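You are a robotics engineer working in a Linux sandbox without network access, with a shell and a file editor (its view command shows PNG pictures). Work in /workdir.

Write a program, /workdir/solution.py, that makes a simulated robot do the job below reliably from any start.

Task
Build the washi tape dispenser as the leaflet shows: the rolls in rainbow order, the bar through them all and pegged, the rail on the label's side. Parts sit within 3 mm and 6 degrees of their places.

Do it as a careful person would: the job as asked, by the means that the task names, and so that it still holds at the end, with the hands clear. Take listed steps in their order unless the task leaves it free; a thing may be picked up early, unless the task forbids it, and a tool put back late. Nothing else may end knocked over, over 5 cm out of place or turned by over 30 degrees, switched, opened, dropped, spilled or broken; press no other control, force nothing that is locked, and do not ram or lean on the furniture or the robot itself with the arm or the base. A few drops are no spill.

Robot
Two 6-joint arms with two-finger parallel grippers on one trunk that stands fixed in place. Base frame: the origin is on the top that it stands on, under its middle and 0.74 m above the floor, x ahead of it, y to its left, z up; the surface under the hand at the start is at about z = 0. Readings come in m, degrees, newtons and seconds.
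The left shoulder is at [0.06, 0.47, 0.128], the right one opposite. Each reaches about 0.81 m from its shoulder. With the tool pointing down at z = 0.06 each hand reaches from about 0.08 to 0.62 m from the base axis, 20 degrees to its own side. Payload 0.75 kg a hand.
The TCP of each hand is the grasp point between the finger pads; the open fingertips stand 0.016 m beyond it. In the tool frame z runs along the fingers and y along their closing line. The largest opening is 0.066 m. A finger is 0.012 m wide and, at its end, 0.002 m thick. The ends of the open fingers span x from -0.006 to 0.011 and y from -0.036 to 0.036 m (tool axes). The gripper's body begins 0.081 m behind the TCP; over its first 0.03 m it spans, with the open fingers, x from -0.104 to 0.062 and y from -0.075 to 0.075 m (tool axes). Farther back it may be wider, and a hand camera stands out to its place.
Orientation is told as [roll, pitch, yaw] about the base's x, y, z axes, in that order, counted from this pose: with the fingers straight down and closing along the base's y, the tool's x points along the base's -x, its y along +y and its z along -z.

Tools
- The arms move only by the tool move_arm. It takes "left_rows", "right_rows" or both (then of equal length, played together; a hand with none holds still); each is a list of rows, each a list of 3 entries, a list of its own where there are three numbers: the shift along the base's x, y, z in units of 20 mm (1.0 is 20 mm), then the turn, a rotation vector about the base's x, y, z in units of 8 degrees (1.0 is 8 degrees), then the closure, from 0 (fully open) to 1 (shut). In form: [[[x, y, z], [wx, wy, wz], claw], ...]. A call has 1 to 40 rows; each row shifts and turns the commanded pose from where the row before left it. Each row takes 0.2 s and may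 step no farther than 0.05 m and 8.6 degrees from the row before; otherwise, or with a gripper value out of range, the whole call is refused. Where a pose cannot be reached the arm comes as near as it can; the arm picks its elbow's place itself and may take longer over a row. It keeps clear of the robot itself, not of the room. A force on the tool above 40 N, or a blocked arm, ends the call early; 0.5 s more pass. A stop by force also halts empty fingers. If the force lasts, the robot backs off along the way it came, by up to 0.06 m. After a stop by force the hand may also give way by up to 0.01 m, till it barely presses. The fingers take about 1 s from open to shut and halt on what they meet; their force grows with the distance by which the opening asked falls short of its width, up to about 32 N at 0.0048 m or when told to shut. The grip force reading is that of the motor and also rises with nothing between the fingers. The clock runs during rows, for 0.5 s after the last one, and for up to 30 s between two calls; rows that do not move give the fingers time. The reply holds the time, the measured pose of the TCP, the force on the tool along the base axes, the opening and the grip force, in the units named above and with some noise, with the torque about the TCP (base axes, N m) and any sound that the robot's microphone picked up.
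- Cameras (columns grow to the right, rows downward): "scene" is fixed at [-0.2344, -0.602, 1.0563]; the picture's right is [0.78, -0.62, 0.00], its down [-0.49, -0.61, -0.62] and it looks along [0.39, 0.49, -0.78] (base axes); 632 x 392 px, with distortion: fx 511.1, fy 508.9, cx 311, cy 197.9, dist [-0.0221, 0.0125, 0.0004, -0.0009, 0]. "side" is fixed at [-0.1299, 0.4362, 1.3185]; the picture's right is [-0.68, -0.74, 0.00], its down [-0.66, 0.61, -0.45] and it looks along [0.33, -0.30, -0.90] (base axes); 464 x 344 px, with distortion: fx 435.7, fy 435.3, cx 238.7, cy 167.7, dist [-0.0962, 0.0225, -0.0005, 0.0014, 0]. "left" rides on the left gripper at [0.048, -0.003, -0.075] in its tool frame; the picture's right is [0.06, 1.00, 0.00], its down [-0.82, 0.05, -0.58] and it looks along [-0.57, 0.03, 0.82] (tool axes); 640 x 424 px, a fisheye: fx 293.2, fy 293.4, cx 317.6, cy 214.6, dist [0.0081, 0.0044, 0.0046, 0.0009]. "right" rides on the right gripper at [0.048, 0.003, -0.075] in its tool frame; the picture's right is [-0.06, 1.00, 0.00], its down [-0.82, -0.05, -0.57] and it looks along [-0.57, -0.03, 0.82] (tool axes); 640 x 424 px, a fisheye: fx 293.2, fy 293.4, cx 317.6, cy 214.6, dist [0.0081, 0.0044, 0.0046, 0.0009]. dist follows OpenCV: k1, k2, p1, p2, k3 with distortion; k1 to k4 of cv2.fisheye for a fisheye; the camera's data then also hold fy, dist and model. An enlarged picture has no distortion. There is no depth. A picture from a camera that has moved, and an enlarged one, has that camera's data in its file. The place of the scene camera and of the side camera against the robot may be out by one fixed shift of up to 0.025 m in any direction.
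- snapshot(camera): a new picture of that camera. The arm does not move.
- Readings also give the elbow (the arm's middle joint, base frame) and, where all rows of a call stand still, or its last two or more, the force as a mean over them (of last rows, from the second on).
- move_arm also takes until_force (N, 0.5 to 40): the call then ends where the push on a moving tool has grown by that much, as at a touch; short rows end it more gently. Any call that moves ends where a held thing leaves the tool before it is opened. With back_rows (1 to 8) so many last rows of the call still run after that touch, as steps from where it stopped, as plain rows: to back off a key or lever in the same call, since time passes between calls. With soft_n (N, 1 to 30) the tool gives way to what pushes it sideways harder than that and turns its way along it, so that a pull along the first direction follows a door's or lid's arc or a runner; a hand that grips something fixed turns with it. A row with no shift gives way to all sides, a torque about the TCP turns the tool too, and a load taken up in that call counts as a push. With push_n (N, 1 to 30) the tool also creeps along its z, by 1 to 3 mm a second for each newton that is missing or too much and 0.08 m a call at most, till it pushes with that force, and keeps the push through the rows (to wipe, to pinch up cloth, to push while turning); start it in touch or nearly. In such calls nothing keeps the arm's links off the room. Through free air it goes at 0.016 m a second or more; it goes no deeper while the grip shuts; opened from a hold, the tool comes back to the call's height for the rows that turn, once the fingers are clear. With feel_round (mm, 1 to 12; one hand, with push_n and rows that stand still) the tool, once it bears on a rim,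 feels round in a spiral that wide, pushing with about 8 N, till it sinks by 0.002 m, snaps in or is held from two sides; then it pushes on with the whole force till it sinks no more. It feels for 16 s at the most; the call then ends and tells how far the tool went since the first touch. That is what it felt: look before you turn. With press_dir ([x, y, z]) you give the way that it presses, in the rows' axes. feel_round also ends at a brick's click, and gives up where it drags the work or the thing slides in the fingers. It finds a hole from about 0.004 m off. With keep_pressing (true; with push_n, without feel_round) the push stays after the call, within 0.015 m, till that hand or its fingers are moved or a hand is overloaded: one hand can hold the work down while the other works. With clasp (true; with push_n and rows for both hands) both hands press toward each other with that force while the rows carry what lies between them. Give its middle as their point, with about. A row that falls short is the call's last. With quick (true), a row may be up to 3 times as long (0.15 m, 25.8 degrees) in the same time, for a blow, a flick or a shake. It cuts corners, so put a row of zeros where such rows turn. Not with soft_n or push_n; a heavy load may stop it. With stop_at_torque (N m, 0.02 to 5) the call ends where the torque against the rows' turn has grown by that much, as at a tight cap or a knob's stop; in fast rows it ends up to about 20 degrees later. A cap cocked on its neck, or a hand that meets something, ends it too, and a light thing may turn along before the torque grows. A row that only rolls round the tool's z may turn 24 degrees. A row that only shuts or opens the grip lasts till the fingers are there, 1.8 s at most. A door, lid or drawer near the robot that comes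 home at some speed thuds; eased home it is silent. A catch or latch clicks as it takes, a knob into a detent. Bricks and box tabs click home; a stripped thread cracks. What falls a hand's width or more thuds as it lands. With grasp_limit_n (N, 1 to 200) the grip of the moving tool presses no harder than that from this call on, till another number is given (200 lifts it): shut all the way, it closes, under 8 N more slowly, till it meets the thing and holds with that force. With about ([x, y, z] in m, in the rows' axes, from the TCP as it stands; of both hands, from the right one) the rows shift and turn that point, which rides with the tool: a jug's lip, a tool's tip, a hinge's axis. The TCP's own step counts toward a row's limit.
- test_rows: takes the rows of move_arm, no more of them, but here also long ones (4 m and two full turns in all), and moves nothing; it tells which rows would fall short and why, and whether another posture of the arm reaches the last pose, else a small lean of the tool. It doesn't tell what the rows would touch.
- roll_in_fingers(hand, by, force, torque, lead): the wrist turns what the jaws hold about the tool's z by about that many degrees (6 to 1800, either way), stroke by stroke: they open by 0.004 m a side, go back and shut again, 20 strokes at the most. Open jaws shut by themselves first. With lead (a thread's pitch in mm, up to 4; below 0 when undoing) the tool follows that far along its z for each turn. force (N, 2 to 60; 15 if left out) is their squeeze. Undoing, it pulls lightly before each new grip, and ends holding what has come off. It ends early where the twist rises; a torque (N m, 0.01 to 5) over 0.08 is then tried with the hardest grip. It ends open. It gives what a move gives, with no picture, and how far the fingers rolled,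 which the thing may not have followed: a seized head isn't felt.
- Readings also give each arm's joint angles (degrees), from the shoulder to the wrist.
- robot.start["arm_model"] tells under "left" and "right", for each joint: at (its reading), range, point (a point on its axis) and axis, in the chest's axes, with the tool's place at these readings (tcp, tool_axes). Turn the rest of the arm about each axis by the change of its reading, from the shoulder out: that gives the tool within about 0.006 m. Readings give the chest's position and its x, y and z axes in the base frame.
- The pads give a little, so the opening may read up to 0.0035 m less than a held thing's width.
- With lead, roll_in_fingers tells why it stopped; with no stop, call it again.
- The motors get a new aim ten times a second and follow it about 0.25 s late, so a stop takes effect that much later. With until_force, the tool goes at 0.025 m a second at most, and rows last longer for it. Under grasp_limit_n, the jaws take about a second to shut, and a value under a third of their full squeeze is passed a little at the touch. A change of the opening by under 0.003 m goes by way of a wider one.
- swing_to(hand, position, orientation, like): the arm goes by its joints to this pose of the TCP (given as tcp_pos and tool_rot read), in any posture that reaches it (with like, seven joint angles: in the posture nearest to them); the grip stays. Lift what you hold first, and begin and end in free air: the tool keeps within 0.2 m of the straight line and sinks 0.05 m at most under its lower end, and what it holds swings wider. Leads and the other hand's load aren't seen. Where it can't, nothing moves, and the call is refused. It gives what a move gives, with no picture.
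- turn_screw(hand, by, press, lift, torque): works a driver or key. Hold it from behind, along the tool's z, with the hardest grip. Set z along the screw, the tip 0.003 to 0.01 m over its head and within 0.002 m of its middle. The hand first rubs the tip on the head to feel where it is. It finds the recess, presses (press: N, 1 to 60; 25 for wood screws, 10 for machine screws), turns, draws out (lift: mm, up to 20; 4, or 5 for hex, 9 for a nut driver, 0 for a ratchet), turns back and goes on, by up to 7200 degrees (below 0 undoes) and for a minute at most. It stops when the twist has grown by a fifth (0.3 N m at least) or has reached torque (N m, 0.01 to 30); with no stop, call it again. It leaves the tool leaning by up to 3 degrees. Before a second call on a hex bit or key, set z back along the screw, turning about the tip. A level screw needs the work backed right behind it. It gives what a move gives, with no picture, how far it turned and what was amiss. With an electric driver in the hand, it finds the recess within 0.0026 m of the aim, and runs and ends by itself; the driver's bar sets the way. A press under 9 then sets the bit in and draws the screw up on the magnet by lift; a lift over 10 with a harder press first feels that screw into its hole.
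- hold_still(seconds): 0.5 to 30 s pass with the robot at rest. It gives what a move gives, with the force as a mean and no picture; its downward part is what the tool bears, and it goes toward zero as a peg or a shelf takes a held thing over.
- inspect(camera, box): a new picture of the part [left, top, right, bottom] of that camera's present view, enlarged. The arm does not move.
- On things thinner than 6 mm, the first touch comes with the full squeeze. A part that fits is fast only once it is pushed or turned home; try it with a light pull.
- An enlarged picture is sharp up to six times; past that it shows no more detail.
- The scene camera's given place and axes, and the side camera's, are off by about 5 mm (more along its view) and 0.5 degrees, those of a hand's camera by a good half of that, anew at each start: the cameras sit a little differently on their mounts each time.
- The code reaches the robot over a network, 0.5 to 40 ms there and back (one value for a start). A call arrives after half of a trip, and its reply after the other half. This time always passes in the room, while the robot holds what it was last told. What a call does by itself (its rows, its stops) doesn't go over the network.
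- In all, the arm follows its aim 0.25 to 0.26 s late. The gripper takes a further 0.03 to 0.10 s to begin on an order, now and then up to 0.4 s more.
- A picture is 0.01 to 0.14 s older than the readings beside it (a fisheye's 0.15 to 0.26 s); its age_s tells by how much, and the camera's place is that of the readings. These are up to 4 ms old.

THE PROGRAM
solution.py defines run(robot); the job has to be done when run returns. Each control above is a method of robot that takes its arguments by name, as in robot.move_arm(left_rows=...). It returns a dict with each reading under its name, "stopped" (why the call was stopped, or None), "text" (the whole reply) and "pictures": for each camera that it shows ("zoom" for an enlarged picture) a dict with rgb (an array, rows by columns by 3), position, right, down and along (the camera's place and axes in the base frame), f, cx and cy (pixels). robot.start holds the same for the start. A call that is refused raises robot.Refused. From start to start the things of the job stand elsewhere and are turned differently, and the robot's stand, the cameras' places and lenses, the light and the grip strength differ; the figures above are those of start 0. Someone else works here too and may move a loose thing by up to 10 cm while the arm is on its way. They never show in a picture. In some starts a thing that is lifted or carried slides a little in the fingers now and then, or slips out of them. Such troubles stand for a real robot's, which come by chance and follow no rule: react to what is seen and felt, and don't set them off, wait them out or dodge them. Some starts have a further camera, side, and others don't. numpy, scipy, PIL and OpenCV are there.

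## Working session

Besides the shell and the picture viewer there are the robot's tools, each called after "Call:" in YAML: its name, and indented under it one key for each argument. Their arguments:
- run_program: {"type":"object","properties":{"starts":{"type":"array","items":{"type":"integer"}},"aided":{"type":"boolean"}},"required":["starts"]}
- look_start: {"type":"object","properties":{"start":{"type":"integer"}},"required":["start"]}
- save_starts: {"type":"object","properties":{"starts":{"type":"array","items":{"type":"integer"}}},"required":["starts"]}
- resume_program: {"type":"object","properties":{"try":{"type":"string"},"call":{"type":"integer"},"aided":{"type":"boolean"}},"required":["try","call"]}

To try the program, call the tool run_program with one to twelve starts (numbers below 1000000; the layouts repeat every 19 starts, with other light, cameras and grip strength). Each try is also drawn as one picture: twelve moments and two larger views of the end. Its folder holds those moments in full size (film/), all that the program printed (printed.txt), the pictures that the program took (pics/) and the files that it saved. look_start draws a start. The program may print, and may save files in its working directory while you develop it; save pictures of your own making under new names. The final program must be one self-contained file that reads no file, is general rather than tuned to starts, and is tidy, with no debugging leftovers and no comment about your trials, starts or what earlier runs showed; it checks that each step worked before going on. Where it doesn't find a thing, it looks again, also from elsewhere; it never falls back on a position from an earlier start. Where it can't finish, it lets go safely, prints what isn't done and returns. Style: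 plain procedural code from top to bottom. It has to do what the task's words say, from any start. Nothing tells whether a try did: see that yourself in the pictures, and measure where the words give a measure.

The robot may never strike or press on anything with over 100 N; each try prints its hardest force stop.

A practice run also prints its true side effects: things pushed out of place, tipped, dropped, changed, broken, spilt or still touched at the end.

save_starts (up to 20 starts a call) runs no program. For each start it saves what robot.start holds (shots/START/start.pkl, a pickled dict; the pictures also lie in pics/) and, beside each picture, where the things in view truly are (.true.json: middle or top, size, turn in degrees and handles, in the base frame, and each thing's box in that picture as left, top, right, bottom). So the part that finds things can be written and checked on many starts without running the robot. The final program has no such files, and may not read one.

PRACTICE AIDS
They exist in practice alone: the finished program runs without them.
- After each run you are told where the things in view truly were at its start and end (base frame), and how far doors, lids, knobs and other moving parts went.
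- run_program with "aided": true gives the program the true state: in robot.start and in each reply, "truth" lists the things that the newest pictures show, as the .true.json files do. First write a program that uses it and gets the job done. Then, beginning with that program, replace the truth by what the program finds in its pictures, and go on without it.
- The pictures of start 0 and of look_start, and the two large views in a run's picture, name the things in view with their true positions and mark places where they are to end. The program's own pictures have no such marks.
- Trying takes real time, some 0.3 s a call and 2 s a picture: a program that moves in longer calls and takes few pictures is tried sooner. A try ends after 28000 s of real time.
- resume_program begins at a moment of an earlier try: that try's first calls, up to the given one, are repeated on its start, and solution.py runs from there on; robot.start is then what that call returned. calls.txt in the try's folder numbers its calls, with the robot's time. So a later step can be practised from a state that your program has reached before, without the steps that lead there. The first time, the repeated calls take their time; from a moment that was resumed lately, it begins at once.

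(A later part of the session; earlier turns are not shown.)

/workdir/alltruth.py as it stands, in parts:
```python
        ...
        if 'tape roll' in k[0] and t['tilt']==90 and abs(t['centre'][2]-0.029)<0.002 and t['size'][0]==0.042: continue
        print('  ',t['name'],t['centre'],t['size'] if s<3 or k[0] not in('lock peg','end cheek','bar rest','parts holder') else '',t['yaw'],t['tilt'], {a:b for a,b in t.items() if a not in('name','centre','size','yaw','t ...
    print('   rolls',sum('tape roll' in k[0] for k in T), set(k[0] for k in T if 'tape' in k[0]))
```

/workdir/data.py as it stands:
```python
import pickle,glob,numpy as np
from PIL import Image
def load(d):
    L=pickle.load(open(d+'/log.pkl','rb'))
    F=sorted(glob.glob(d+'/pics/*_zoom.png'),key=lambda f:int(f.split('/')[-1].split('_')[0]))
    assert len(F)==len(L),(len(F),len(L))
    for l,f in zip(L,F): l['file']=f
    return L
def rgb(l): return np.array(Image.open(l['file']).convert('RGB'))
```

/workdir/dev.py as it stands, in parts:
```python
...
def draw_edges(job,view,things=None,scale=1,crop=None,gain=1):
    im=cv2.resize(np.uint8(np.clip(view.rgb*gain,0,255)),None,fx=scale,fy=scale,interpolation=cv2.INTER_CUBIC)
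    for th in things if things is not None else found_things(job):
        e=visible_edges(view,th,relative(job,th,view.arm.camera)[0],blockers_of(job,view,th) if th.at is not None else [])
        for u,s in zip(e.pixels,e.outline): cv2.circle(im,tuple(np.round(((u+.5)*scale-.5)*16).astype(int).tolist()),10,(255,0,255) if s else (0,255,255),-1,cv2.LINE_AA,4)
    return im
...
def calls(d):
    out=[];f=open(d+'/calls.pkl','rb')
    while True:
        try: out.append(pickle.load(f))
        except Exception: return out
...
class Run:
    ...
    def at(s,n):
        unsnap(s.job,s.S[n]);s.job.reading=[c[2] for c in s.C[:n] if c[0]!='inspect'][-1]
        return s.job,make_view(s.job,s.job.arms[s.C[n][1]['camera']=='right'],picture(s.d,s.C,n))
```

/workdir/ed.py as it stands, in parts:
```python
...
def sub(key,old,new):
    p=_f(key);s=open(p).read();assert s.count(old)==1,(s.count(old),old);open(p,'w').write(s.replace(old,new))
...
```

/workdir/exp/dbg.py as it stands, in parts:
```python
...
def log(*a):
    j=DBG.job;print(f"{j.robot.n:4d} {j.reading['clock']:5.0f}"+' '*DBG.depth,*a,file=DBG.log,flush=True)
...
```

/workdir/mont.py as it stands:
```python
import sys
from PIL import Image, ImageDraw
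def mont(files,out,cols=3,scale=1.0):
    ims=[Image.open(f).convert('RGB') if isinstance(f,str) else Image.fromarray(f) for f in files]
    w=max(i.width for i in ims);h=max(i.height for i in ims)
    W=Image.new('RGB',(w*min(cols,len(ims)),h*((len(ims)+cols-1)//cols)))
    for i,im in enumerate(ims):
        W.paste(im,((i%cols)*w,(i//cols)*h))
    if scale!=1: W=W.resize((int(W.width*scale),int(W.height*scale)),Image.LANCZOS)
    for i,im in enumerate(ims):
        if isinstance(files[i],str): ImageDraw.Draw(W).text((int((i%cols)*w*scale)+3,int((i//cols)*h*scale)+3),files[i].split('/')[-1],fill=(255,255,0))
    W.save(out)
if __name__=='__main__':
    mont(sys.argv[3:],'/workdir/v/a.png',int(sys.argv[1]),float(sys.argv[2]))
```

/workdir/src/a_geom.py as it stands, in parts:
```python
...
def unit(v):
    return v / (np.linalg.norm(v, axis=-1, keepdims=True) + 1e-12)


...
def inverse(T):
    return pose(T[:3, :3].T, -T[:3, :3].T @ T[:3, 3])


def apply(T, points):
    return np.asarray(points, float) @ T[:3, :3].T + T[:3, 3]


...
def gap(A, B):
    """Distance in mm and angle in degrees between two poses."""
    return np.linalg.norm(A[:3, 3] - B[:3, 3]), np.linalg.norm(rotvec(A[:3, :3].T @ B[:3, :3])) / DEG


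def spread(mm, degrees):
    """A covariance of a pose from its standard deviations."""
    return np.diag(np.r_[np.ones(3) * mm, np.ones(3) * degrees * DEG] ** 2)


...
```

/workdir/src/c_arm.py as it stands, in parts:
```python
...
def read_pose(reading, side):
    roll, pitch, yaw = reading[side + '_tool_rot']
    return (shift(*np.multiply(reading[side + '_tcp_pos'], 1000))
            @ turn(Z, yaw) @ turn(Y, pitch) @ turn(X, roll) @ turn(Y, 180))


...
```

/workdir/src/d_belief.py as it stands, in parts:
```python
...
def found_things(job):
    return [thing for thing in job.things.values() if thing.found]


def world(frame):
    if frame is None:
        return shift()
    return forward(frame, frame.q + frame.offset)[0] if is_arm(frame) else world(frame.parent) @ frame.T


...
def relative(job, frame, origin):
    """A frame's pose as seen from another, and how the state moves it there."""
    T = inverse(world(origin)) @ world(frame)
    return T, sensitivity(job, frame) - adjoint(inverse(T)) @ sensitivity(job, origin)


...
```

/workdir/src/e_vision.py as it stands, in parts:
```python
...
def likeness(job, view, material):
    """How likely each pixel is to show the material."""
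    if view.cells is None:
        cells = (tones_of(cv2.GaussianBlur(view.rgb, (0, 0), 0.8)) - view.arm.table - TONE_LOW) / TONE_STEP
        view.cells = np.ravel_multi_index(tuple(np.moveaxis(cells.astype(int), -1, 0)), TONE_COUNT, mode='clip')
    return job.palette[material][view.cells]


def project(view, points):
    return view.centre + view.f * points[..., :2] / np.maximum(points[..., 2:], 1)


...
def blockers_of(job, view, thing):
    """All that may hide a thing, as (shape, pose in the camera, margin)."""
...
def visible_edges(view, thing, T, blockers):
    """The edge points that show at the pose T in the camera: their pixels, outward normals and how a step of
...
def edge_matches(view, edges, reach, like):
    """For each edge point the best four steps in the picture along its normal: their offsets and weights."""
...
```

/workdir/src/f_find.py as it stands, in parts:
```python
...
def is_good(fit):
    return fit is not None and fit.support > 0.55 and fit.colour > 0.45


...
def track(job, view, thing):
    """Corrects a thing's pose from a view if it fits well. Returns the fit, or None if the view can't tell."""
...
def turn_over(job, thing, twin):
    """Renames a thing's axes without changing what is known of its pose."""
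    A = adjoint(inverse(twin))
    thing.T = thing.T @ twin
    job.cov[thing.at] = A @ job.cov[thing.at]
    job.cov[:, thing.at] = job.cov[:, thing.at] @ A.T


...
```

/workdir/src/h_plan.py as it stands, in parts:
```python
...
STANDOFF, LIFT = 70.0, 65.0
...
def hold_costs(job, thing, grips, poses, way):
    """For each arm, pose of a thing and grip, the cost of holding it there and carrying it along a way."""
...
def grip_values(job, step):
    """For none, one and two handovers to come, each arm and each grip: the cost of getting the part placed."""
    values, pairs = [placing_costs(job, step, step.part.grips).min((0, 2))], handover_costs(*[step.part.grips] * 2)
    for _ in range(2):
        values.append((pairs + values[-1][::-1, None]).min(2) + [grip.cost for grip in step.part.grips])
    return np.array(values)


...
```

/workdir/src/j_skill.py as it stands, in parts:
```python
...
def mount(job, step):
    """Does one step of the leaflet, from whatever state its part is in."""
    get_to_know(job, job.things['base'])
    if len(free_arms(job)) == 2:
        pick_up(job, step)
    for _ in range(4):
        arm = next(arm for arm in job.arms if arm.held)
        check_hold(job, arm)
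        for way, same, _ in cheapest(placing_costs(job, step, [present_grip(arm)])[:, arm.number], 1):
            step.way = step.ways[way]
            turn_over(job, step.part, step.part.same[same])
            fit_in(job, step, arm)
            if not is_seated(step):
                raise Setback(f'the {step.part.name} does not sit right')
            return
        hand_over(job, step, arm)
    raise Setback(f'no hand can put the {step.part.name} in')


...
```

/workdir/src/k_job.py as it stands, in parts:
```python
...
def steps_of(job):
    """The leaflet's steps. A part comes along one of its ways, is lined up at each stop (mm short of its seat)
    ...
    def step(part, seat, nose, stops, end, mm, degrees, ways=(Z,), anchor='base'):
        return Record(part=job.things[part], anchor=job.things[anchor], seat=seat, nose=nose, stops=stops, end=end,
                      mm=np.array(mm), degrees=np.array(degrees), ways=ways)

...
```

Call:
run_program:
  starts: [23,28,31,36]
  aided: true

```text
start 23: the program ran to its end; ended at 390 s after 334 calls; force stops 0; side effects: none; picture: runs/014_start23/film.png
truly, at the start (base frame, m): dispenser base middle [0.313, -0.224, 0.015], turned -164.0 degrees; dotted tape roll middle [0.178, 0.131, 0.029], turned -166.0 degrees; dotted tape roll middle [0.142, 0.277, 0.029], turned -166.0 degrees; dotted tape roll middle [0.203, 0.034, 0.029], turned -166.0 degrees; dotted tape roll middle [0.166, 0.18, 0.029], turned -166.0 degrees; dotted tape roll middle [0.19, 0.083, 0.029], turned -166.0 degrees; dotted tape roll middle [0.154, 0.228, 0.029], turned -166.0 degrees; end cheek middle [0.291, 0.043, 0.035], turned -86.0 degrees; lock peg middle [0.133, 0.013, 0.006], turned -31.0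 degrees; end cheek middle [0.295, -0.012, 0.035], turned -86.0 degrees; lock peg middle [0.152, -0.105, 0.006], turned 71.0 degrees; spindle bar middle [0.213, -0.453, 0.018], turned -58.0 degrees; notched rail middle [0.257, -0.426, 0.016], turned -58.0 degrees; bar rest middle [0.235, -0.439, 0.007], turned -58.0 degrees; leaflet middle [0.587, -0.157, 0.133], turned -85.0 degrees; parts holder middle [0.296, -0.031, 0.011], turned -86.0 degrees
truly, at the end (base frame, m): dispenser base middle [0.313, -0.224, 0.015], turned -164.0 degrees; dotted tape roll middle [0.359, -0.212, 0.033], turned 106.0 degrees; dotted tape roll middle [0.142, 0.277, 0.029], turned -166.0 degrees; dotted tape roll middle [0.203, 0.035, 0.029], turned -166.0 degrees; dotted tape roll middle [0.166, 0.18, 0.029], turned -166.0 degrees; dotted tape roll middle [0.191, 0.083, 0.029], turned -166.0 degrees; dotted tape roll middle [0.154, 0.229, 0.029], turned -166.0 degrees; end cheek middle [0.376, -0.206, 0.037], turned -164.0 degrees; lock peg middle [0.133, 0.013, 0.006], turned -31.0 degrees; end cheek middle [0.25, -0.242, 0.037], turned -164.0 degrees; lock peg middle [0.152, -0.105, 0.006], turned 71.0 degrees; spindle bar middle [0.213, -0.453, 0.018], turned -58.0 degrees; notched rail middle [0.257, -0.426, 0.016], turned -58.0 degrees; parts holder middle [0.296, -0.031, 0.011], turned -86.0 degrees; leaflet middle [0.587, -0.157, 0.133], turned -85.0 degrees; bar rest middle [0.235, -0.439, 0.007], turned -58.0 degrees
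the red roll does not sit right
the red roll does not sit right
the red roll does not sit right
not done: red roll

start 28: the program ran to its end; ended at 73 s after 41 calls; force stops 0; side effects: none; picture: runs/014_start28/film.png
truly, at the start (base frame, m): dispenser base middle [0.432, -0.29, 0.015], turned -106.0 degrees; dotted tape roll middle [0.246, 0.064, 0.029], turned 179.0 degrees; dotted tape roll middle [0.249, 0.214, 0.029], turned 179.0 degrees; dotted tape roll middle [0.244, -0.036, 0.029], turned 179.0 degrees; dotted tape roll middle [0.247, 0.114, 0.029], turned 179.0 degrees; dotted tape roll middle [0.245, 0.014, 0.029], turned 179.0 degrees; dotted tape roll middle [0.248, 0.164, 0.029], turned 179.0 degrees; end cheek middle [0.356, 0.177, 0.035], turned -95.0 degrees; lock peg middle [0.113, 0.003, 0.006], turned 98.0 degrees; end cheek middle [0.351, 0.122, 0.035], turned -95.0 degrees; lock peg middle [0.318, -0.237, 0.006], turned -156.0 degrees; spindle bar middle [0.171, -0.261, 0.018], turned -115.0 degrees; notched rail middle [0.218, -0.283, 0.016], turned -115.0 degrees; parts holder middle [0.35, 0.102, 0.011], turned -95.0 degrees; roll holder middle [0.246, 0.089, 0.007], turned -91.0 degrees; bar rest middle [0.195, -0.272, 0.007], turned -115.0 degrees
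truly, at the end (base frame, m): dispenser base middle [0.432, -0.29, 0.015], turned -106.0 degrees; dotted tape roll middle [0.246, 0.064, 0.029], turned 179.0 degrees; dotted tape roll middle [0.249, 0.214, 0.029], turned 179.0 degrees; dotted tape roll middle [0.244, -0.036, 0.029], turned 179.0 degrees; dotted tape roll middle [0.247, 0.114, 0.029], turned 179.0 degrees; dotted tape roll middle [0.245, 0.014, 0.029], turned 179.0 degrees; dotted tape roll middle [0.248, 0.164, 0.029], turned 179.0 degrees; end cheek middle [0.356, 0.177, 0.035], turned -95.0 degrees; lock peg middle [0.113, 0.003, 0.006], turned 98.0 degrees; end cheek middle [0.351, 0.122, 0.035], turned -95.0 degrees; lock peg middle [0.318, -0.237, 0.006], turned -156.0 degrees; spindle bar middle [0.171, -0.261, 0.018], turned -115.0 degrees; notched rail middle [0.218, -0.283, 0.016], turned -115.0 degrees; bar rest middle [0.195, -0.272, 0.007], turned -115.0 degrees; parts holder middle [0.35, 0.102, 0.011], turned -95.0 degrees; roll holder middle [0.246, 0.089, 0.007], turned -91.0 degrees
no grip leads from where the first cheek lies to its place
no grip leads from where the first cheek lies to its place
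no grip leads from where the first cheek lies to its place
not done: first cheek

start 31: the program ran to its end; ended at 114 s after 66 calls; force stops 0; side effects: wd cheek1 is still touched; picture: runs/014_start31/film.png
truly, at the start (base frame, m): dispenser base middle [0.23, -0.048, 0.015], turned -8.0 degrees; dotted tape roll middle [0.225, 0.16, 0.029], turned -178.0 degrees; dotted tape roll middle [0.22, 0.31, 0.029], turned -178.0 degrees; dotted tape roll middle [0.228, 0.06, 0.029], turned -178.0 degrees; dotted tape roll middle [0.223, 0.21, 0.029], turned -178.0 degrees; dotted tape roll middle [0.227, 0.11, 0.029], turned -178.0 degrees; dotted tape roll middle [0.222, 0.26, 0.029], turned -178.0 degrees; end cheek middle [0.483, 0.204, 0.035], turned -94.0 degrees; lock peg middle [0.397, 0.187, 0.006], turned 4.0 degrees; end cheek middle [0.479, 0.149, 0.035], turned -94.0 degrees; lock peg middle [0.331, -0.317, 0.006], turned 94.0 degrees; spindle bar middle [0.237, -0.253, 0.018], turned -81.0 degrees; notched rail middle [0.288, -0.245, 0.016], turned -81.0 degrees; roll holder middle [0.223, 0.185, 0.007], turned -88.0 degrees; leaflet middle [0.525, -0.235, 0.133], turned -91.0 degrees; bar rest middle [0.263, -0.249, 0.007], turned -81.0 degrees
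truly, at the end (base frame, m): dispenser base middle [0.23, -0.048, 0.015], turned -8.0 degrees; dotted tape roll middle [0.225, 0.16, 0.029], turned -178.0 degrees; dotted tape roll middle [0.22, 0.31, 0.029], turned -178.0 degrees; dotted tape roll middle [0.228, 0.06, 0.029], turned -178.0 degrees; dotted tape roll middle [0.223, 0.21, 0.029], turned -178.0 degrees; dotted tape roll middle [0.227, 0.11, 0.029], turned -178.0 degrees; dotted tape roll middle [0.222, 0.26, 0.029], turned -178.0 degrees; end cheek middle [0.483, 0.205, 0.035], turned -94.0 degrees; lock peg middle [0.397, 0.187, 0.006], turned 4.0 degrees; end cheek middle [0.159, -0.039, 0.102], turned -7.0 degrees; lock peg middle [0.331, -0.317, 0.006], turned 94.0 degrees; spindle bar middle [0.237, -0.253, 0.018], turned -81.0 degrees; notched rail middle [0.288, -0.245, 0.016], turned -81.0 degrees; bar rest middle [0.263, -0.249, 0.007], turned -81.0 degrees; roll holder middle [0.223, 0.185, 0.007], turned -88.0 degrees; leaflet middle [0.525, -0.235, 0.133], turned -91.0 degrees
the right arm has no free way
the right arm has no free way
the right arm has no free way
not done: first cheek

start 36: the program ran to its end; ended at 270 s after 215 calls; force stops 0; side effects: wd red is still touched; picture: runs/014_start36/film.png
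truly, at the start (base frame, m): dispenser base middle [0.188, -0.088, 0.015], turned -158.0 degrees; dotted tape roll middle [0.281, 0.199, 0.029], turned 158.0 degrees; dotted tape roll middle [0.338, 0.338, 0.029], turned 158.0 degrees; dotted tape roll middle [0.243, 0.107, 0.029], turned 158.0 degrees; dotted tape roll middle [0.3, 0.245, 0.029], turned 158.0 degrees; dotted tape roll middle [0.262, 0.153, 0.029], turned 158.0 degrees; dotted tape roll middle [0.319, 0.292, 0.029], turned 158.0 degrees; end cheek middle [0.517, 0.263, 0.035], turned -121.0 degrees; lock peg middle [0.038, 0.253, 0.006], turned 47.0 degrees; end cheek middle [0.489, 0.216, 0.035], turned -121.0 degrees; lock peg middle [0.269, 0.01, 0.006], turned 47.0 degrees; spindle bar middle [0.171, -0.266, 0.018], turned -109.0 degrees; notched rail middle [0.22, -0.284, 0.016], turned -109.0 degrees; parts holder middle [0.479, 0.199, 0.011], turned -121.0 degrees; roll holder middle [0.29, 0.223, 0.007], turned -112.0 degrees; bar rest middle [0.196, -0.275, 0.007], turned -109.0 degrees
truly, at the end (base frame, m): dispenser base middle [0.188, -0.088, 0.015], turned -158.0 degrees; dotted tape roll middle [0.293, 0.048, 0.442], turned 112.0 degrees; dotted tape roll middle [0.338, 0.338, 0.029], turned 158.0 degrees; dotted tape roll middle [0.244, 0.106, 0.029], turned 158.0 degrees; dotted tape roll middle [0.301, 0.245, 0.029], turned 158.0 degrees; dotted tape roll middle [0.263, 0.152, 0.029], turned 158.0 degrees; dotted tape roll middle [0.32, 0.291, 0.029], turned 158.0 degrees; end cheek middle [0.249, -0.062, 0.037], turned -158.0 degrees; lock peg middle [0.038, 0.253, 0.006], turned 47.0 degrees; end cheek middle [0.126, -0.114, 0.037], turned -158.0 degrees; lock peg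 middle [0.269, 0.01, 0.006], turned 47.0 degrees; spindle bar middle [0.171, -0.266, 0.018], turned -109.0 degrees; notched rail middle [0.22, -0.284, 0.016], turned -109.0 degrees; roll holder middle [0.29, 0.222, 0.007], turned -112.0 degrees; parts holder middle [0.479, 0.199, 0.011], turned -121.0 degrees
the right arm fell short of its aim
the right arm fell short of its aim
the right arm fell short of its aim
not done: red roll
```

```bash
cd /workdir; cut -c1-150 runs/014_start23/log.txt | grep -v "find ->" | head -120
```

```text
  27    15  choose_twin -> first cheek lead 6 
  27    15  choose_twin -> second cheek lead 39 
  27    15  choose_twin -> parts holder lead 397 
  27    15  choose_twin -> bar rest lead 89 
  27    15  choose_twin -> rail lead 25 
  27    15 mount first cheek
  39    59  see first cheek l36:s0.91 c0.92 L152 d2.1/1.9 r39:s0.89 c0.84 L177 d1.9/2.0
  39    59  choose_twin -> first cheek lead 70 
  39    59  grip_values -> [inf 0.  4.1 inf inf 8.1] 
  39    59  first_grip ->  
  40    63  take_hold right first cheek pad[ 0.  -4.7 17.4] z[ 0.   0.3 -1. ] y[1. 0. 0.] q[  72.7   55.4   44.5  -17.6   79.1 -110. ]
  43    72   see first cheek r43:s0.76 c0.90 L144 d2.7/0.7
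  44    74   slide -> [-1.4  0.4 -1.6 -0.6  0.4  0.3] 
  46    75   see first cheek r46:s0.70 c0.88 L141 d0.7/0.3
  48    76   settle -> [ 1.2 -0.4 -1.5 -0.6  0.3 -0.1] 
  49    78   slide -> [-0.6 -0.4  2.6  0.1 -0.   0.2] 
  50    79   settle -> [-0.2  0.4  0.9  0.3 -0.2  0.4] 
  51    80  take_hold -> width 7.3 
  52    82  slide -> [ 0.4  1.  -7.8 -0.5  0.5 -0.3] 
  54    83   see first cheek r54:s0.78 c0.54 L138 d0.8/0.6
  54    83  check_hold -> w7.3 off[ 0.7 -0.1 -0.9  0.3  0.3  0.2] 
  54    83  fit_in right pad[ 0.1 -5.1 16.3] z[ 0.   0.3 -1. ] y[1. 0. 0.] q[ 47.   34.4  80.2 -13.7  75.2 -56.4]
  59    96    see base r58:s0.78 c0.88 L316 d1.3/0.9 l59:s0.69 c0.85 L614 d3.3/0.6
  59    96    see first cheek r58:s0.82 c0.62 L129 d0.5/0.6 l59:s0.88 c0.89 L122 d2.4/1.9
  59    96   watch -> [ 4.3  2.3 78.8 -1.4  0.6  0.2] 
  60    98   slide -> [ 0.7 -3.   2.9  0.2  0.  -0.2] 
  63    99    see base r62:s0.73 c0.86 L327 d0.4/0.4 l63:s0.69 c0.82 L609 d0.9/0.1
  63    99    see first cheek r62:s0.86 c0.66 L138 d0.6/0.5 l63:s0.88 c0.88 L174 d1.2/0.4
  63    99   watch -> [-0.1  3.7 47.2 -0.   0.3 -0.2] 
  65   101   settle -> [ 0.3 -0.1  2.   0.3 -0.7 -0.2] 
  68   102    see base r67:s0.69 c0.86 L271 d0.6/0.1 l68:s0.70 c0.81 L612 d0.7/0.1
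  68   102    see first cheek r67:s0.86 c0.69 L138 d0.4/0.4 l68:s0.88 c0.89 L175 d1.0/0.4
  68   102   watch -> [-0.1  0.6 47.2 -0.1  0.8 -0.2] 
  69   103   settle -> [-0.3  0.3  2.3  0.1 -0.8  0.1] 
  72   104    see base r71:s0.68 c0.86 L277 d0.5/0.1 l72:s0.70 c0.83 L612 d0.7/0.1
  72   104    see first cheek r71:s0.84 c0.68 L138 d0.4/0.3 l72:s0.88 c0.88 L175 d0.8/0.4
  72   104   watch -> [ 0.6 -0.3 46.3  0.2  0.6  0.1] 
  73   105   slide -> [-1.7  1.6 -0.5  0.2  0.   0.3] 
  76   106    see base r75:s0.69 c0.86 L285 d0.5/0.5 l76:s0.67 c0.79 L559 d0.4/0.1
  76   106    see first cheek r75:s0.83 c0.62 L138 d0.3/0.3 l76:s0.88 c0.87 L169 d0.9/0.4
  76   106   watch -> [ 1.5 -2.3 19.  -0.3  0.1  0.4] 
  78   108   settle -> [-0.1  0.3 -0.9  0.4 -0.1  0.1] 
  81   110    see base r80:s0.67 c0.77 L309 d0.4/0.2 l81:s0.68 c0.80 L559 d0.7/0.1
  81   110    see first cheek r80:s0.84 c0.68 L138 d0.5/0.2 l81:s0.88 c0.87 L170 d0.8/0.3
  81   110   watch -> [-0.1 -0.1 19.1 -0.3  0.2  0. ] 
  83   112   settle -> [-0.2 -0.3 -0.7  0.3 -0.1 -0.2] 
  86   113    see base r85:s0.70 c0.86 L271 d0.4/0.2 l86:s0.68 c0.81 L552 d1.2/0.1
  86   113    see first cheek r85:s0.84 c0.65 L138 d0.5/0.3 l86:s0.88 c0.86 L170 d0.8/0.4
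  86   113   watch -> [ 0.3  0.3 19.4 -0.3  0.2 -0.2] 
  87   115   slide -> [-0.3 -0.4  1.9 -0.2 -0.   0.1] 
  90   116    see base r89:s0.75 c0.81 L322 d0.2/0.3 l90:s0.70 c0.84 L505 d0.6/0.1
  90   116    see first cheek r89:s0.83 c0.68 L138 d0.4/0.1 l90:s0.85 c0.81 L87 d0.6/0.9
  90   116   watch -> [0.1 0.7 0.3 1.1 0.4 0.4] 
  92   120   slide -> [ 2.4 -1.  -0.9 -0.2  0.2 -0.4] 
  95   121    see base r94:s0.73 c0.86 L419 d2.0/0.6 l95:s0.71 c0.79 L475 d0.4/0.1
  95   121    see first cheek r94:s0.93 c0.91 L143 d1.7/0.6 l95:s0.89 c0.91 L149 d1.9/0.5
  95   121   watch -> [0.2 0.4 0.3 0.2 0.6 0.3] 
  95   121 mount -> DONE first cheek [0.2 0.4 0.3 0.2 0.6 0.3] [7s]
  95   121 mount second cheek
 101   133  see second cheek l98:s0.77 c0.91 L160 d7.6/3.4 r101:s0.72 c0.79 L162 d2.5/0.9
 101   133  choose_twin -> second cheek lead 38 
 101   133  grip_values -> [ 2.   0.   4.1  6.  10.1  8.1] 
 101   133  first_grip ->  
 102   137  take_hold right second cheek pad[ 0.  0. 18.] z[ 0. -0. -1.] y[1. 0. 0.] q[  62.7   44.1   63.3    0.1   69.5 -122.2]
 105   141   see second cheek r105:s0.73 c0.88 L143 d3.0/1.2
 106   143   slide -> [-1.2  0.2  0.1 -0.2  0.3  0.5] 
 108   144   see second cheek r108:s0.71 c0.86 L137 d1.4/0.2
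 109   145   slide -> [-0.  -2.  -1.3 -0.3 -0.2  0.1] 
 115   151   settle -> [-0.1  0.6 -0.7 -0.  -0.3  0.1] 
 116   152  take_hold -> width 7.3 
 117   154  slide -> [ 0.2  1.   1.5 -0.1  0.2  0.3] 
 119   155   see second cheek r119:s0.85 c0.64 L143 d1.2/0.6
 119   155  check_hold -> w7.3 off[ 0.1  0.   0.2  0.1 -0.7  0.4] 
 119   155  fit_in right pad[-0.  -0.1 18.2] z[ 0.  0. -1.] y[1. 0. 0.] q[ 50.7   9.7 113.1  -1.2  59.1 -57.7]
 124   164    see base r123:s0.82 c0.85 L487 d1.7/0.3 l124:s0.72 c0.70 L634 d2.3/0.6
 124   164    see second cheek r123:s0.85 c0.69 L103 d0.2/0.2 l124:s0.90 c0.86 L71 d0.9/0.8
 124   164   watch -> [ 3.1  1.  78.6 -1.6  1.1  0.6] 
 125   165   slide -> [ 0.1 -1.7  0.4  0.4 -0.1 -0.1] 
 128   166    see base r127:s0.80 c0.86 L460 d0.6/0.2 l128:s0.73 c0.71 L602 d0.3/0.2
 128   166    see second cheek r127:s0.84 c0.66 L144 d0.2/0.7 l128:s0.87 c0.84 L157 d0.9/0.7
 128   166   watch -> [ 0.7  2.1 44.8 -0.1 -0.2  0.1] 
 131   169   settle -> [-0.5 -0.2 -0.   0.5  0.1 -0. ] 
 134   170    see base r133:s0.81 c0.84 L441 d0.2/0.2 l134:s0.71 c0.69 L607 d0.3/0.1
 134   170    see second cheek r133:s0.84 c0.68 L144 d0.5/0.6 l134:s0.86 c0.85 L155 d0.7/0.5
 134   170   watch -> [ 0.5  0.4 45.1 -0.5  0.  -0. ] 
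 135   172   slide -> [ 0.3 -0.3  0.6  0.2  0.   0.1] 
 138   173    see base r137:s0.83 c0.86 L437 d1.7/0.7 l138:s0.71 c0.75 L577 d0.3/0.0
 138   173    see second cheek r137:s0.84 c0.63 L144 d0.3/0.6 l138:s0.85 c0.76 L163 d1.2/0.9
 138   173   watch -> [-0.6  0.4 20.1 -0.2 -0.1  0. ] 
 145   180   settle -> [ 0.7  0.4  0.9  0.2 -0.1 -0.6] 
 148   181    see base r147:s0.84 c0.86 L442 d0.8/0.5 l148:s0.72 c0.74 L577 d0.6/0.1
 148   181    see second cheek r147:s0.84 c0.64 L144 d0.5/0.7 l148:s0.87 c0.79 L163 d1.1/0.7
 148   181   watch -> [-0.9 -0.3 20.9 -0.1  0.1 -0.6] 
 149   182   settle -> [-0.3 -0.3  0.9 -0.1  0.2  0.2] 
 152   183    see base r151:s0.84 c0.86 L441 d1.0/0.4 l152:s0.72 c0.79 L575 d0.4/0.1
 152   183    see second cheek r151:s0.82 c0.64 L143 d0.3/0.3 l152:s0.85 c0.72 L166 d0.9/0.2
 152   183   watch -> [ 0.6  0.1 21.   0.1 -0.4  0.6] 
 155   186   settle -> [0.1 0.2 1.3 0.2 0.4 0.2] 
 156   188   slide -> [ 0.5 -0.6  1.1 -0.1 -0.2 -0.2] 
 159   189    see base r158:s0.81 c0.85 L398 d0.5/0.3 l159:s0.69 c0.73 L544 d0.4/0.1
 159   189    see second cheek r158:s0.81 c0.63 L132 d0.5/0.4 l159:s0.84 c0.84 L85 d0.9/0.5
 159   189   watch -> [-0.4  0.9 -0.9  0.6 -0.3 -0.1] 
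 161   192   slide -> [ 2.3 -0.8  0.7 -0.  -0.2 -0.4] 
 164   193    see base r163:s0.78 c0.82 L588 d1.1/0.8 l164:s0.69 c0.70 L522 d0.2/0.1
 164   193    see second cheek r163:s0.93 c0.91 L136 d1.0/1.2 l164:s0.88 c0.84 L146 d0.9/1.0
 164   193   watch -> [-0.2  0.7 -1.1  0.4  0.1 -0.1] 
 164   193 mount -> DONE second cheek [-0.2  0.7 -1.1  0.4  0.1 -0.1] [6s]
 164   193 mount red roll
 170   209  see red roll r167:s0.91 c0.95 L166 d2.8/2.3 l170:s0.93 c0.94 L166 d2.8/1.1
 170   209  grip_values -> [inf 1.2 5.2 inf inf 9.2] 
 170   209  first_grip ->  
 171   212  take_hold right red roll pad[0. 0. 0.] z[-1.   0.   0.3] y[0. 1. 0.] q[ 75.8  58.7  42.4   8.5  65.7 146.7]
 174   218   see red roll r174:s0.93 c0.93 L106 d1.6/0.3
 175   220   slide -> [ 2.4  1.6 -0.4 -0.3 -0.3 -0.4] 
 177   221   see red roll r177:s0.89 c0.82 L142 d0.5/0.7
 178   222   settle -> [ 0.3 -1.4  0.3 -0.3 -0.3 -0.4] 
 179   223   slide -> [-0.7  0.   0.8  0.1  0.1  0.1] 
 180   224   settle -> [ 0.2  0.7  0.9  0.2 -0.1  0.1] 
 181   225  take_hold -> width 40.9 
 182   227  slide -> [  0.7  -0.3 -10.   -1.1   0.   -0.1] 
```

```bash
cd /workdir && cat > lg.sh <<'E'
#!/bin/sh
# lg.sh run from to [exclude-regex]
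awk -v a=$2 -v b=$3 '$1>=a && $1<=b' runs/*$1/log.txt | grep -Ev "${4:-^$}" | sed -E 's/ +/ /g; s/\[ /[/g; s/ \]/]/g' | cut -d' ' -f2,4- | cut -c1-170
E
chmod +x lg.sh; ./lg.sh 014_start23 182 225 'slide|settle|see base'; ./lg.sh 014_start36 170 215 'see|slide|settle'; python3 - <<'E'
from dev import *
C=calls('runs/014_start36')
for i in range(len(C)-9,len(C)-1):
    if C[i][0]=='move_arm': print(i,list(C[i][1]),len(list(C[i][1].values())[0]),C[i][2]['text'].split('clock')[0][:330],C[i][2]['right_joint angles'])
E
```

```text
184 see red roll r184:s0.87 c0.79 L142 d0.3/0.2
184 check_hold -> w40.9 off[-0.3 0. -1.2 0. -0.2 0.2] 
184 fit_in right pad[1.1 -0. -0.6] z[1. 0. -0.3] y[-0. 1. -0.] q[44.8 21.4 105.8 -11.8 41.6 -145.6]
189 see red roll r188:s0.87 c0.74 L142 d0.1/0.3 l189:s0.69 c0.56 L34 d1.2/0.4
189 watch -> [-93.9 0.5 6. -0.2 -0.8 -1.3] 
193 see red roll r192:s0.86 c0.73 L142 d0.6/0.3 l193:s0.84 c0.64 L62 d1.7/0.7
193 watch -> [-63.1 1.7 1.6 0. -0.5 -0.6] 
197 see red roll r196:s0.86 c0.72 L142 d1.1/0.8 l197:s0.84 c0.65 L55 d1.4/0.7
197 watch -> [-63.6 0.5 0.2 -0. -0. -0.9] 
201 see red roll r200:s0.80 c0.58 L142 d0.9/0.5 l201:s0.78 c0.50 L36 d0.5/0.5
201 watch -> [-26.3 -0.5 0.2 -0.1 0.1 -0.4] 
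205 see red roll r204:s0.81 c0.51 L107 d0.3/0.2 l205:s0.91 c0.73 L20 d0.3/0.1
205 watch -> [-2.2 0.2 -0.6 0. 0.2 0.3] 
210 see red roll r209:s0.93 c0.93 L106 d4.4/0.2 l210:s0.66 c0.65 L117 d0.3/0.5
210 watch -> [-4. 1. -0.5 -0.1 -0.5 0.3] 
210 SETBACK the red roll does not sit right
212 mount red roll
212 grip_values -> [inf 1.2 5.2 inf inf 9.2] 
212 first_grip -> 
212 take_hold right red roll pad[0. 0. 0.] z[-1. 0. -0.3] y[0. -1. -0.] q[44.7 20.7 105.6 -11.1 42.7 -146.3]
215 see red roll r215:s0.94 c0.92 L106 d1.0/0.3
218 see red roll r218:s0.93 c0.91 L111 d0.4/0.1
224 take_hold -> width 40.6 
171 watch -> [0.1 0.2 -1.2 -0. 0.2 0.1] 
171 mount -> DONE second cheek [0.1 0.2 -1.2 -0. 0.2 0.1] [5s]
171 mount red roll
177 grip_values -> [inf 1.2 5.2 inf inf 9.2] 
177 first_grip -> 
178 take_hold left red roll pad[0. 0. 0.] z[-0.7 0. 0.7] y[0. 1. 0.] q[-66.9 42.1 84.8 28.8 91.2 37.3]
189 take_hold -> width 40.7 
192 check_hold -> w40.7 off[-0.3 0. 0.2 -0. 0.4 -0.4] 
192 grip_values -> [inf 1.2 5.2 inf inf 9.2] 
195 check_hold -> w40.7 off[-0.4 0. 0.3 -0.4 0.4 -0.7] 
195 take_hold right red roll pad[0. 0. 0.] z[0. 0.9 -0.5] y[-1. 0. 0.] q[33.8 40.8 85.1 69. 81. 127.2]
205 take_hold -> width 40.7 
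209 check_hold -> w40.7 off[-0.1 -0.1 0.2 0.4 -0.3 -0.2] 
209 fit_in right pad[0.2 -0.1 0.] z[-0.9 -0. -0.5] y[0. -1. 0.] q[78.2 87.4 81. -142.1 144.5 160.7]
212 SETBACK the right arm fell short of its aim
213 SETBACK the right arm fell short of its aim
207 ['left_rows'] 7  [33.9, 29.9, 0.0, 97.2, 70.4, 80.3, 126.4]
210 ['left_rows'] 15  [34.0, 29.8, 0.0, 97.2, 70.4, 80.3, 126.4]
211 ['right_rows'] 40  [75.0, 34.1, 0.0, 97.7, -132.2, 118.1, 152.7]
212 ['right_rows'] 10  [77.5, 41.7, 0.0, 100.2, -145.0, 125.4, 154.3]
213 ['right_rows'] 35  [65.0, 31.0, 0.0, 101.8, -175.1, 105.6, 153.7]
214 ['right_rows'] 40  [85.7, 54.8, 0.0, 14.9, -118.7, 91.2, 121.2]
```

```bash
cd /workdir && cat > vw.py <<'E'
# vw.py run n n n ... : pictures with the tracked edges;  n:x,y,half crops
from dev import *
import os
os.system('rm -f /workdir/v/a.png');ims=[];cols=3;size=440
for a in sys.argv[1:]:
    if 'start' in a: R=Run(a);continue
    if a[0]=='c': cols=int(a[1:]);continue
    if a[0]=='s': size=int(a[1:]);continue
    raw=a[0]=='r';prior=a[0]=='p';n,*c=a.lstrip('rp').split(':');job,v=R.at(int(n))
    if not prior:
        for th in sorted(found_things(job),key=lambda t:-t.shape.radius):
            if 'holder' not in th.name and 'rest' not in th.name: track(job,v,th)
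    x,y,h=map(int,c[0].split(',')) if c else (320,320,320);k=size/2/h
    im=draw_edges(job,v,[] if raw else None,k);ims.append(cv2.getRectSubPix(im,(size,size),(x*k,y*k)))
mont(ims,'/workdir/v/a.png',cols)
E
./lg.sh 014_start23 200 225 | grep "see red" | tail -3; python3 vw.py 014_start23 85 86 94 216 217 222
```

```text
210 see red roll r209:s0.93 c0.93 L106 d4.4/0.2 l210:s0.66 c0.65 L117 d0.3/0.5
215 see red roll r215:s0.94 c0.92 L106 d1.0/0.3
218 see red roll r218:s0.93 c0.91 L111 d0.4/0.1Traceback (most recent call last):
  File "/workdir/vw.py", line 9, in <module>
    raw=a[0]=='r';prior=a[0]=='p';n,*c=a.lstrip('rp').split(':');job,v=R.at(int(n))
                                                                       ~~~~^^^^^^^^
  File "/workdir/dev.py", line 61, in at
    unsnap(s.job,s.S[n]);s.job.reading=[c[2] for c in s.C[:n] if c[0]!='inspect'][-1]
                 ~~~^^^
KeyError: 216
```

```bash
cd /workdir && python3 vw.py 014_start23 85 86 94 204 205 210
```

```text
(no output)
```

View /workdir/v/a.png

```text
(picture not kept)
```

```bash
cd /workdir && python3 - <<'E'
from ed import *
sub('j',"turn_over(job, step.part, step.part.same[same])","turn_over(job, step.part, inverse(step.part.same[same]))")
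from dev import *
R=Run('014_start23');last=None
for i,(n,kw,r) in enumerate(R.C):
    for t in r.get('truth') or []:
        if 'tape roll' in t['name'] and t['centre'][1]<-.15 and t['centre'][2]<.04 and t['centre']!=last: last=t['centre'];print(i,t['centre'],t['size'],t['tilt'],t['foot_top_z'])
R=Run('014_start28');job,v=R.at(max(R.S));st=steps_of(job)[0];V=grip_values(job,st);print(V.min(2),hold_costs(job,st.part,st.part.grips,[world(st.part)],Z*LIFT).min((1,2)),world(st.part))
print([(t.name,world(t)[:3,3].round()) for t in found_things(job)][-7:])
E
./lg.sh 014_start28 27 41 find; ./lg.sh 014_start31 55 70 ; python3 vw.py 014_start23 s660 c2 94:480,270,150 r204:320,400,150
```

```text
202 [0.359, -0.211, 0.033] [0.042, 0.042, 0.015] 90 [0.011, 0.055]
203 [0.359, -0.21, 0.033] [0.042, 0.042, 0.015] 90 [0.011, 0.055]
206 [0.36, -0.211, 0.033] [0.042, 0.042, 0.015] 90 [0.01, 0.056]
252 [0.359, -0.211, 0.033] [0.042, 0.042, 0.015] 90 [0.01, 0.056]
256 [0.359, -0.212, 0.033] [0.042, 0.042, 0.015] 90 [0.009, 0.056]
326 [0.361, -0.212, 0.034] [0.042, 0.042, 0.015] 84 [0.01, 0.058]
330 [0.359, -0.212, 0.033] [0.042, 0.042, 0.015] 90 [0.009, 0.057]
[[ inf 0.02]
 [4.06  inf]
 [ inf 8.1 ]] [inf inf] [[ -0.06   1.     0.   354.09]
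 [ -1.    -0.06   0.   132.23]
 [  0.    -0.     1.    34.62]
 [  0.     0.     0.     1.  ]]
[('first cheek', array([354., 132.,  35.])), ('second cheek', array([354., 131.,  35.])), ('parts holder', array([353., 108.,  -0.])), ('bar rest', array([ 200., -269.,   -0.])), ('rail', array([ 223., -280.,   16.])), ('first peg', array([ 324., -234.,    6.])), ('second peg', array([117.,   7.,   6.]))]
27 choose_twin -> first cheek lead 26 
27 choose_twin -> second cheek lead 18 
27 choose_twin -> parts holder lead 369 
27 choose_twin -> bar rest lead 125 
27 choose_twin -> rail lead 25 
27 mount first cheek
39 see first cheek l36:s0.93 c0.93 L86 d9.2/0.9 r39:s0.88 c0.74 L107 d1.5/1.6
39 choose_twin -> first cheek lead 38 
39 grip_values -> [inf 0. 4.1 inf inf 8.1] 
39 SETBACK no grip leads from where the first cheek lies to its place
41 mount first cheek
41 grip_values -> [inf 0. 4.1 inf inf 8.1] 
41 SETBACK no grip leads from where the first cheek lies to its place
41 mount first cheek
41 grip_values -> [inf 0. 4.1 inf inf 8.1] 
41 SETBACK no grip leads from where the first cheek lies to its place
55 slide -> [1.6 -1.2 -4.2 0.2 0.2 -0.2] 
57 see first cheek l57:s0.81 c0.44 L144 d0.5/0.4
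57 check_hold -> w7.2 off[-0.4 -0. 0.3 -0. 0.1 0.] 
57 fit_in left pad[0. 0.4 18.3] z[-0. -0. -1.] y[1. 0. -0.] q[-78.4 48.1 55. -1.1 76.4 19.6]
58 SETBACK the right arm has no free way
59 mount first cheek
61 see first cheek l61:s0.84 c0.56 L145 d0.5/0.4
61 check_hold -> w7.2 off[-1. 0.1 0.3 -0.3 0.4 0.] 
61 fit_in left pad[-0.1 1. 18.3] z[-0. -0. -1.] y[1. 0. -0.] q[-78.1 47.8 55.4 -1.8 76.1 19.8]
62 SETBACK the right arm has no free way
63 mount first cheek
65 see first cheek l65:s0.85 c0.59 L149 d0.1/0.1
65 check_hold -> w7.2 off[-0.9 0.1 0.3 -0.2 0.4 0.] 
65 fit_in left pad[-0.1 0.9 18.3] z[-0. -0. -1.] y[1. 0. -0.] q[-78.2 47.8 55.4 -1.7 76. 19.8]
66 SETBACK the right arm has no free way
```

View /workdir/v/a.png

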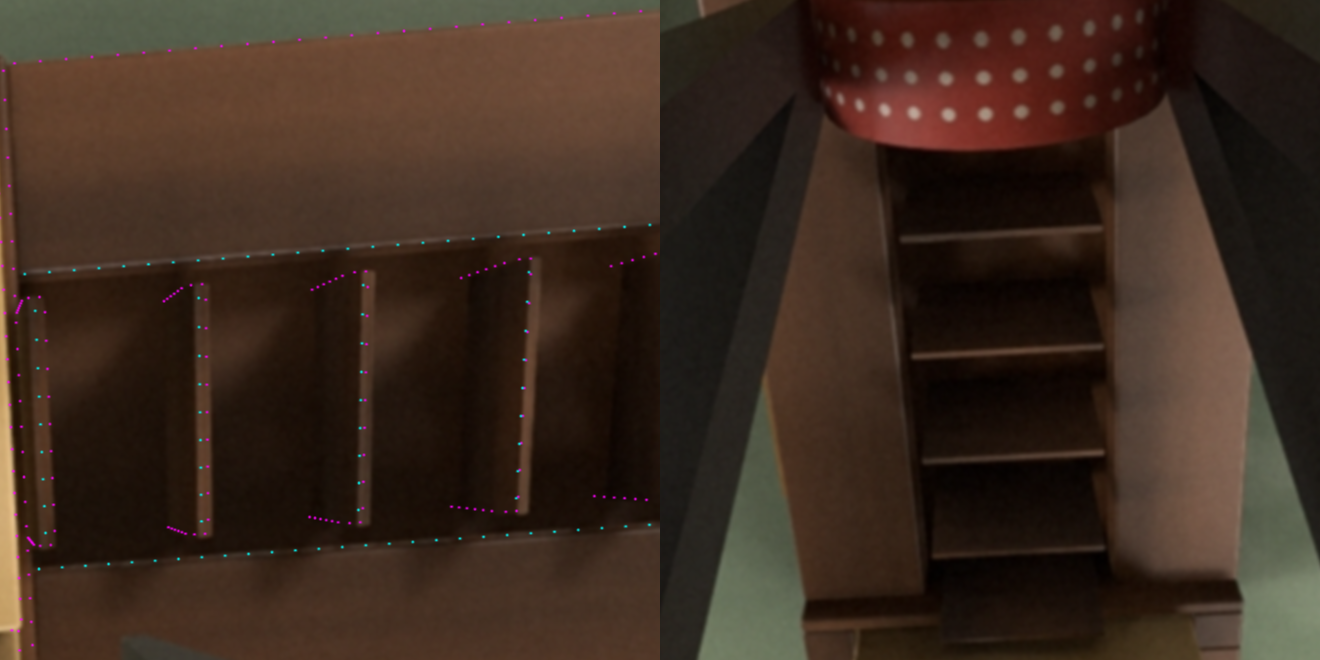

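```bash
cd /workdir && cat > calib.py <<'E'
# calib.py thing-suffix maxdist runs... : shifts of each coordinate level of a shape
from dev import *
key,far=sys.argv[1],float(sys.argv[2]);rowsets=[]
for d in sys.argv[3:]:
    R=Run(d);seen=[]
    for n in R.S:
        if n<28: continue
        job,v=R.at(n)
        for th in found_things(job):
            if not th.name.endswith(key): continue
            T=relative(job,th,v.arm.camera)[0]
            if np.linalg.norm(T[:3,3])>far or any(gap(T,U)[0]<12 and gap(T,U)[1]<8 for U in seen): continue
            f=track(job,v,th)
            if not is_good(f) or f.length<3*th.shape.radius: continue
            seen.append(T);e=visible_edges(v,th,f.T,blockers_of(job,v,th));at,w=edge_matches(v,e,5,likeness(job,v,th.material))
            P=th.shape.edges;ix=cdist(e.pixels,project(v,apply(f.T,P[:,:3]))).argmin(1);rowsets.append((P[ix],e,at,w));shape=th.shape
C=np.vstack(shape.solids+[o[0] for o in shape.outlines if len(o[0])<6 or key=='roll']);rnd=key in('roll','peg')
sym={'base':(1,1,0),'cheek':(1,0,0),'bar':(1,1,1),'rail':(1,1,0),'roll':(0,0,1),'peg':(0,0,0)}.get(key,(0,1,0))
val=lambda P,a:np.hypot(P[:,0],P[:,1]) if rnd and a==0 else np.abs(P[:,a]) if sym[a] else P[:,a]
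L=[(a,l) for a in ((0,2) if rnd else range(3)) for l in np.unique(val(C,a).round(2))]
def Js(P,e):
    cols=[(np.abs(val(P,a)-l)<(.09 if rnd and a==0 else .02))*(np.sum(e.J[:,:2]*unit(P[:,:2]),1) if rnd and a==0 else e.J[:,a]*(np.sign(P[:,a]) if sym[a] else 1)) for a,l in L]
    if key=='bar':
        r=np.c_[P[:,0]-79.2*np.sign(P[:,0]),P[:,1]];m=np.linalg.norm(r,axis=1)<3.5;cols+=[m*e.J[:,0]*np.sign(P[:,0]),m*np.sum(e.J[:,:2]*unit(r),1)]
    return np.array(cols+[e.outline*1.]).T
x=np.zeros(len(L)+1+2*(key=='bar'));ps=[np.zeros(6) for _ in rowsets]
for sg in (2,2,1.5,1.5,1,1,.8,.8):
    A=np.eye(len(x))*1.;k=max(range(len(L)),key=lambda k:abs(L[k][1]));A[k,k]=1e6
    if key=='cheek': A[L.index((1,30.)),L.index((1,30.))]=1e6
    b=-A@x;keep=[];cnt=0
    for (P,e,at,w),p in zip(rowsets,ps):
        S=Js(P,e);m=at-(e.J@p+S@x)[:,None];sh=w*np.exp(-.5*(m/sg)**2);sh/=sh.sum(1,keepdims=True)+.06;W=sh.sum(1);r=(sh*m).sum(1)
        Hp=np.linalg.inv((e.J.T*W)@e.J+np.linalg.inv(spread(2,1.5)));B=(S.T*W)@e.J;A+=(S.T*W)@S-B@Hp@B.T;b+=S.T@r-B@Hp@e.J.T@r;keep.append((Hp,B,e.J.T@r));cnt=cnt+np.array([(np.abs(S)>.3).T@W,(np.abs(S)>.3).sum(0)])
    dx=np.linalg.solve(A,b);x+=dx
    for p,(Hp,B,g) in zip(ps,keep): p+=Hp@(g-B.T@dx)
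print(len(rowsets),'views; bias px %.2f'%x[-1],x[len(L):-1],'; '.join('%s%g%+.2f(%.0f%%)'%('xyz'[a],l,dx,100*c/(n+1e-9)) for (a,l),dx,c,n in zip(L,x,*cnt)))
E
export OMP_NUM_THREADS=1; (python3 calib.py base 260 014_start{23,36,31,28} & (python3 calib.py cheek 230 014_start{23,36,31}; python3 calib.py roll 230 014_start{23,36}); wait); python3 - <<'E'
from dev import *
D=[]
for d in ('23','36'):
    C=[c for c in calls('runs/014_start'+d) if c[0]!='inspect']
    for a,b in zip(C,C[1:]):
        if b[0]=='hold_still' and a[0]=='move_arm':
            s=list(a[1])[0][:-5];n=len(a[1][s+'_rows']);D.append([n,*(read_pose(b[2],s)-read_pose(a[2],s))[:3,3]])
D=np.array(D)
for m in (D[:,0]<=2,(D[:,0]>2)&(D[:,0]<9),D[:,0]>=9): print(m.sum(),np.percentile(np.abs(D[m,1:]),[50,90,100],0).ravel())
E
```

```text
41 views; bias px 0.50 [] x4-0.15(79%); y-30-0.00(78%); y-25-0.33(71%); y-20-0.04(69%); y-6.8-0.47(76%); y6.8+0.17(55%); y30+0.00(82%); z-29+0.95(92%); z-3.5-0.29(56%); z6.2+0.31(81%); z21-0.27(64%); z29-0.16(78%)
38 views; bias px 0.38 [] x0+0.00(0%); x1.3+0.13(71%); x17.7+0.04(68%); x19-0.02(63%); x20.3+0.43(69%); x36.7+0.23(67%); x38+0.20(63%); x39.3+0.64(69%); x55.7+0.49(68%); x57+0.22(66%); x58.3+0.53(62%); x59+0.17(64%); x62-0.36(74%); x70.5+0.24(61%); x85-0.00(91%); y14-0.04(69%); y17.5+0.14(70%); y30.6+0.00(70%); y40-0.28(76%); z7.8-0.55(79%); z8+0.00(0%); z19-0.06(74%); z23-0.13(76%); z27-1.75(63%); z30-0.96(67%)
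43 views; bias px 0.21 [] x15.8+0.31(44%); x21+0.00(82%); z7.5-0.01(68%)
22 [0.1  0.1  0.1  0.19 0.29 0.56 0.4  0.5  1.2 ]
46 [0.1 0.1 0.3 0.1 0.2 0.5 0.2 0.2 0.5]
33 [0.1  0.2  0.1  0.38 0.48 0.28 0.5  0.7  0.8 ]
```

```bash
cd /workdir && sed -i "s/'peg':(0,0,0)}/'peg':(0,0,0),'bar rest':(1,0,0)}/" calib.py && export OMP_NUM_THREADS=1; (python3 calib.py 'roll holder' 330 014_start{23,36,31,28} & python3 calib.py 'parts holder' 300 014_start{23,36,31,28}; wait); python3 vw.py 014_start23 36 170 174 014_start36 198 201 209
```

```text
14 views; bias px 0.34 [] x-105+0.00(84%); x-79.5-0.81(77%); x-70.5+0.48(63%); x-24.5-0.45(64%); x-15.5+0.21(62%); x105+0.11(90%); y35-0.20(77%); z0-0.27(91%); z6+0.43(61%); z22-0.20(81%)Traceback (most recent call last):
  File "/workdir/calib.py", line 17, in <module>
    C=np.vstack(shape.solids+[o[0] for o in shape.outlines if len(o[0])<6 or key=='roll']);rnd=key in('roll','peg')
                ^^^^^
NameError: name 'shape' is not defined. Did you mean: 'snap'?
```

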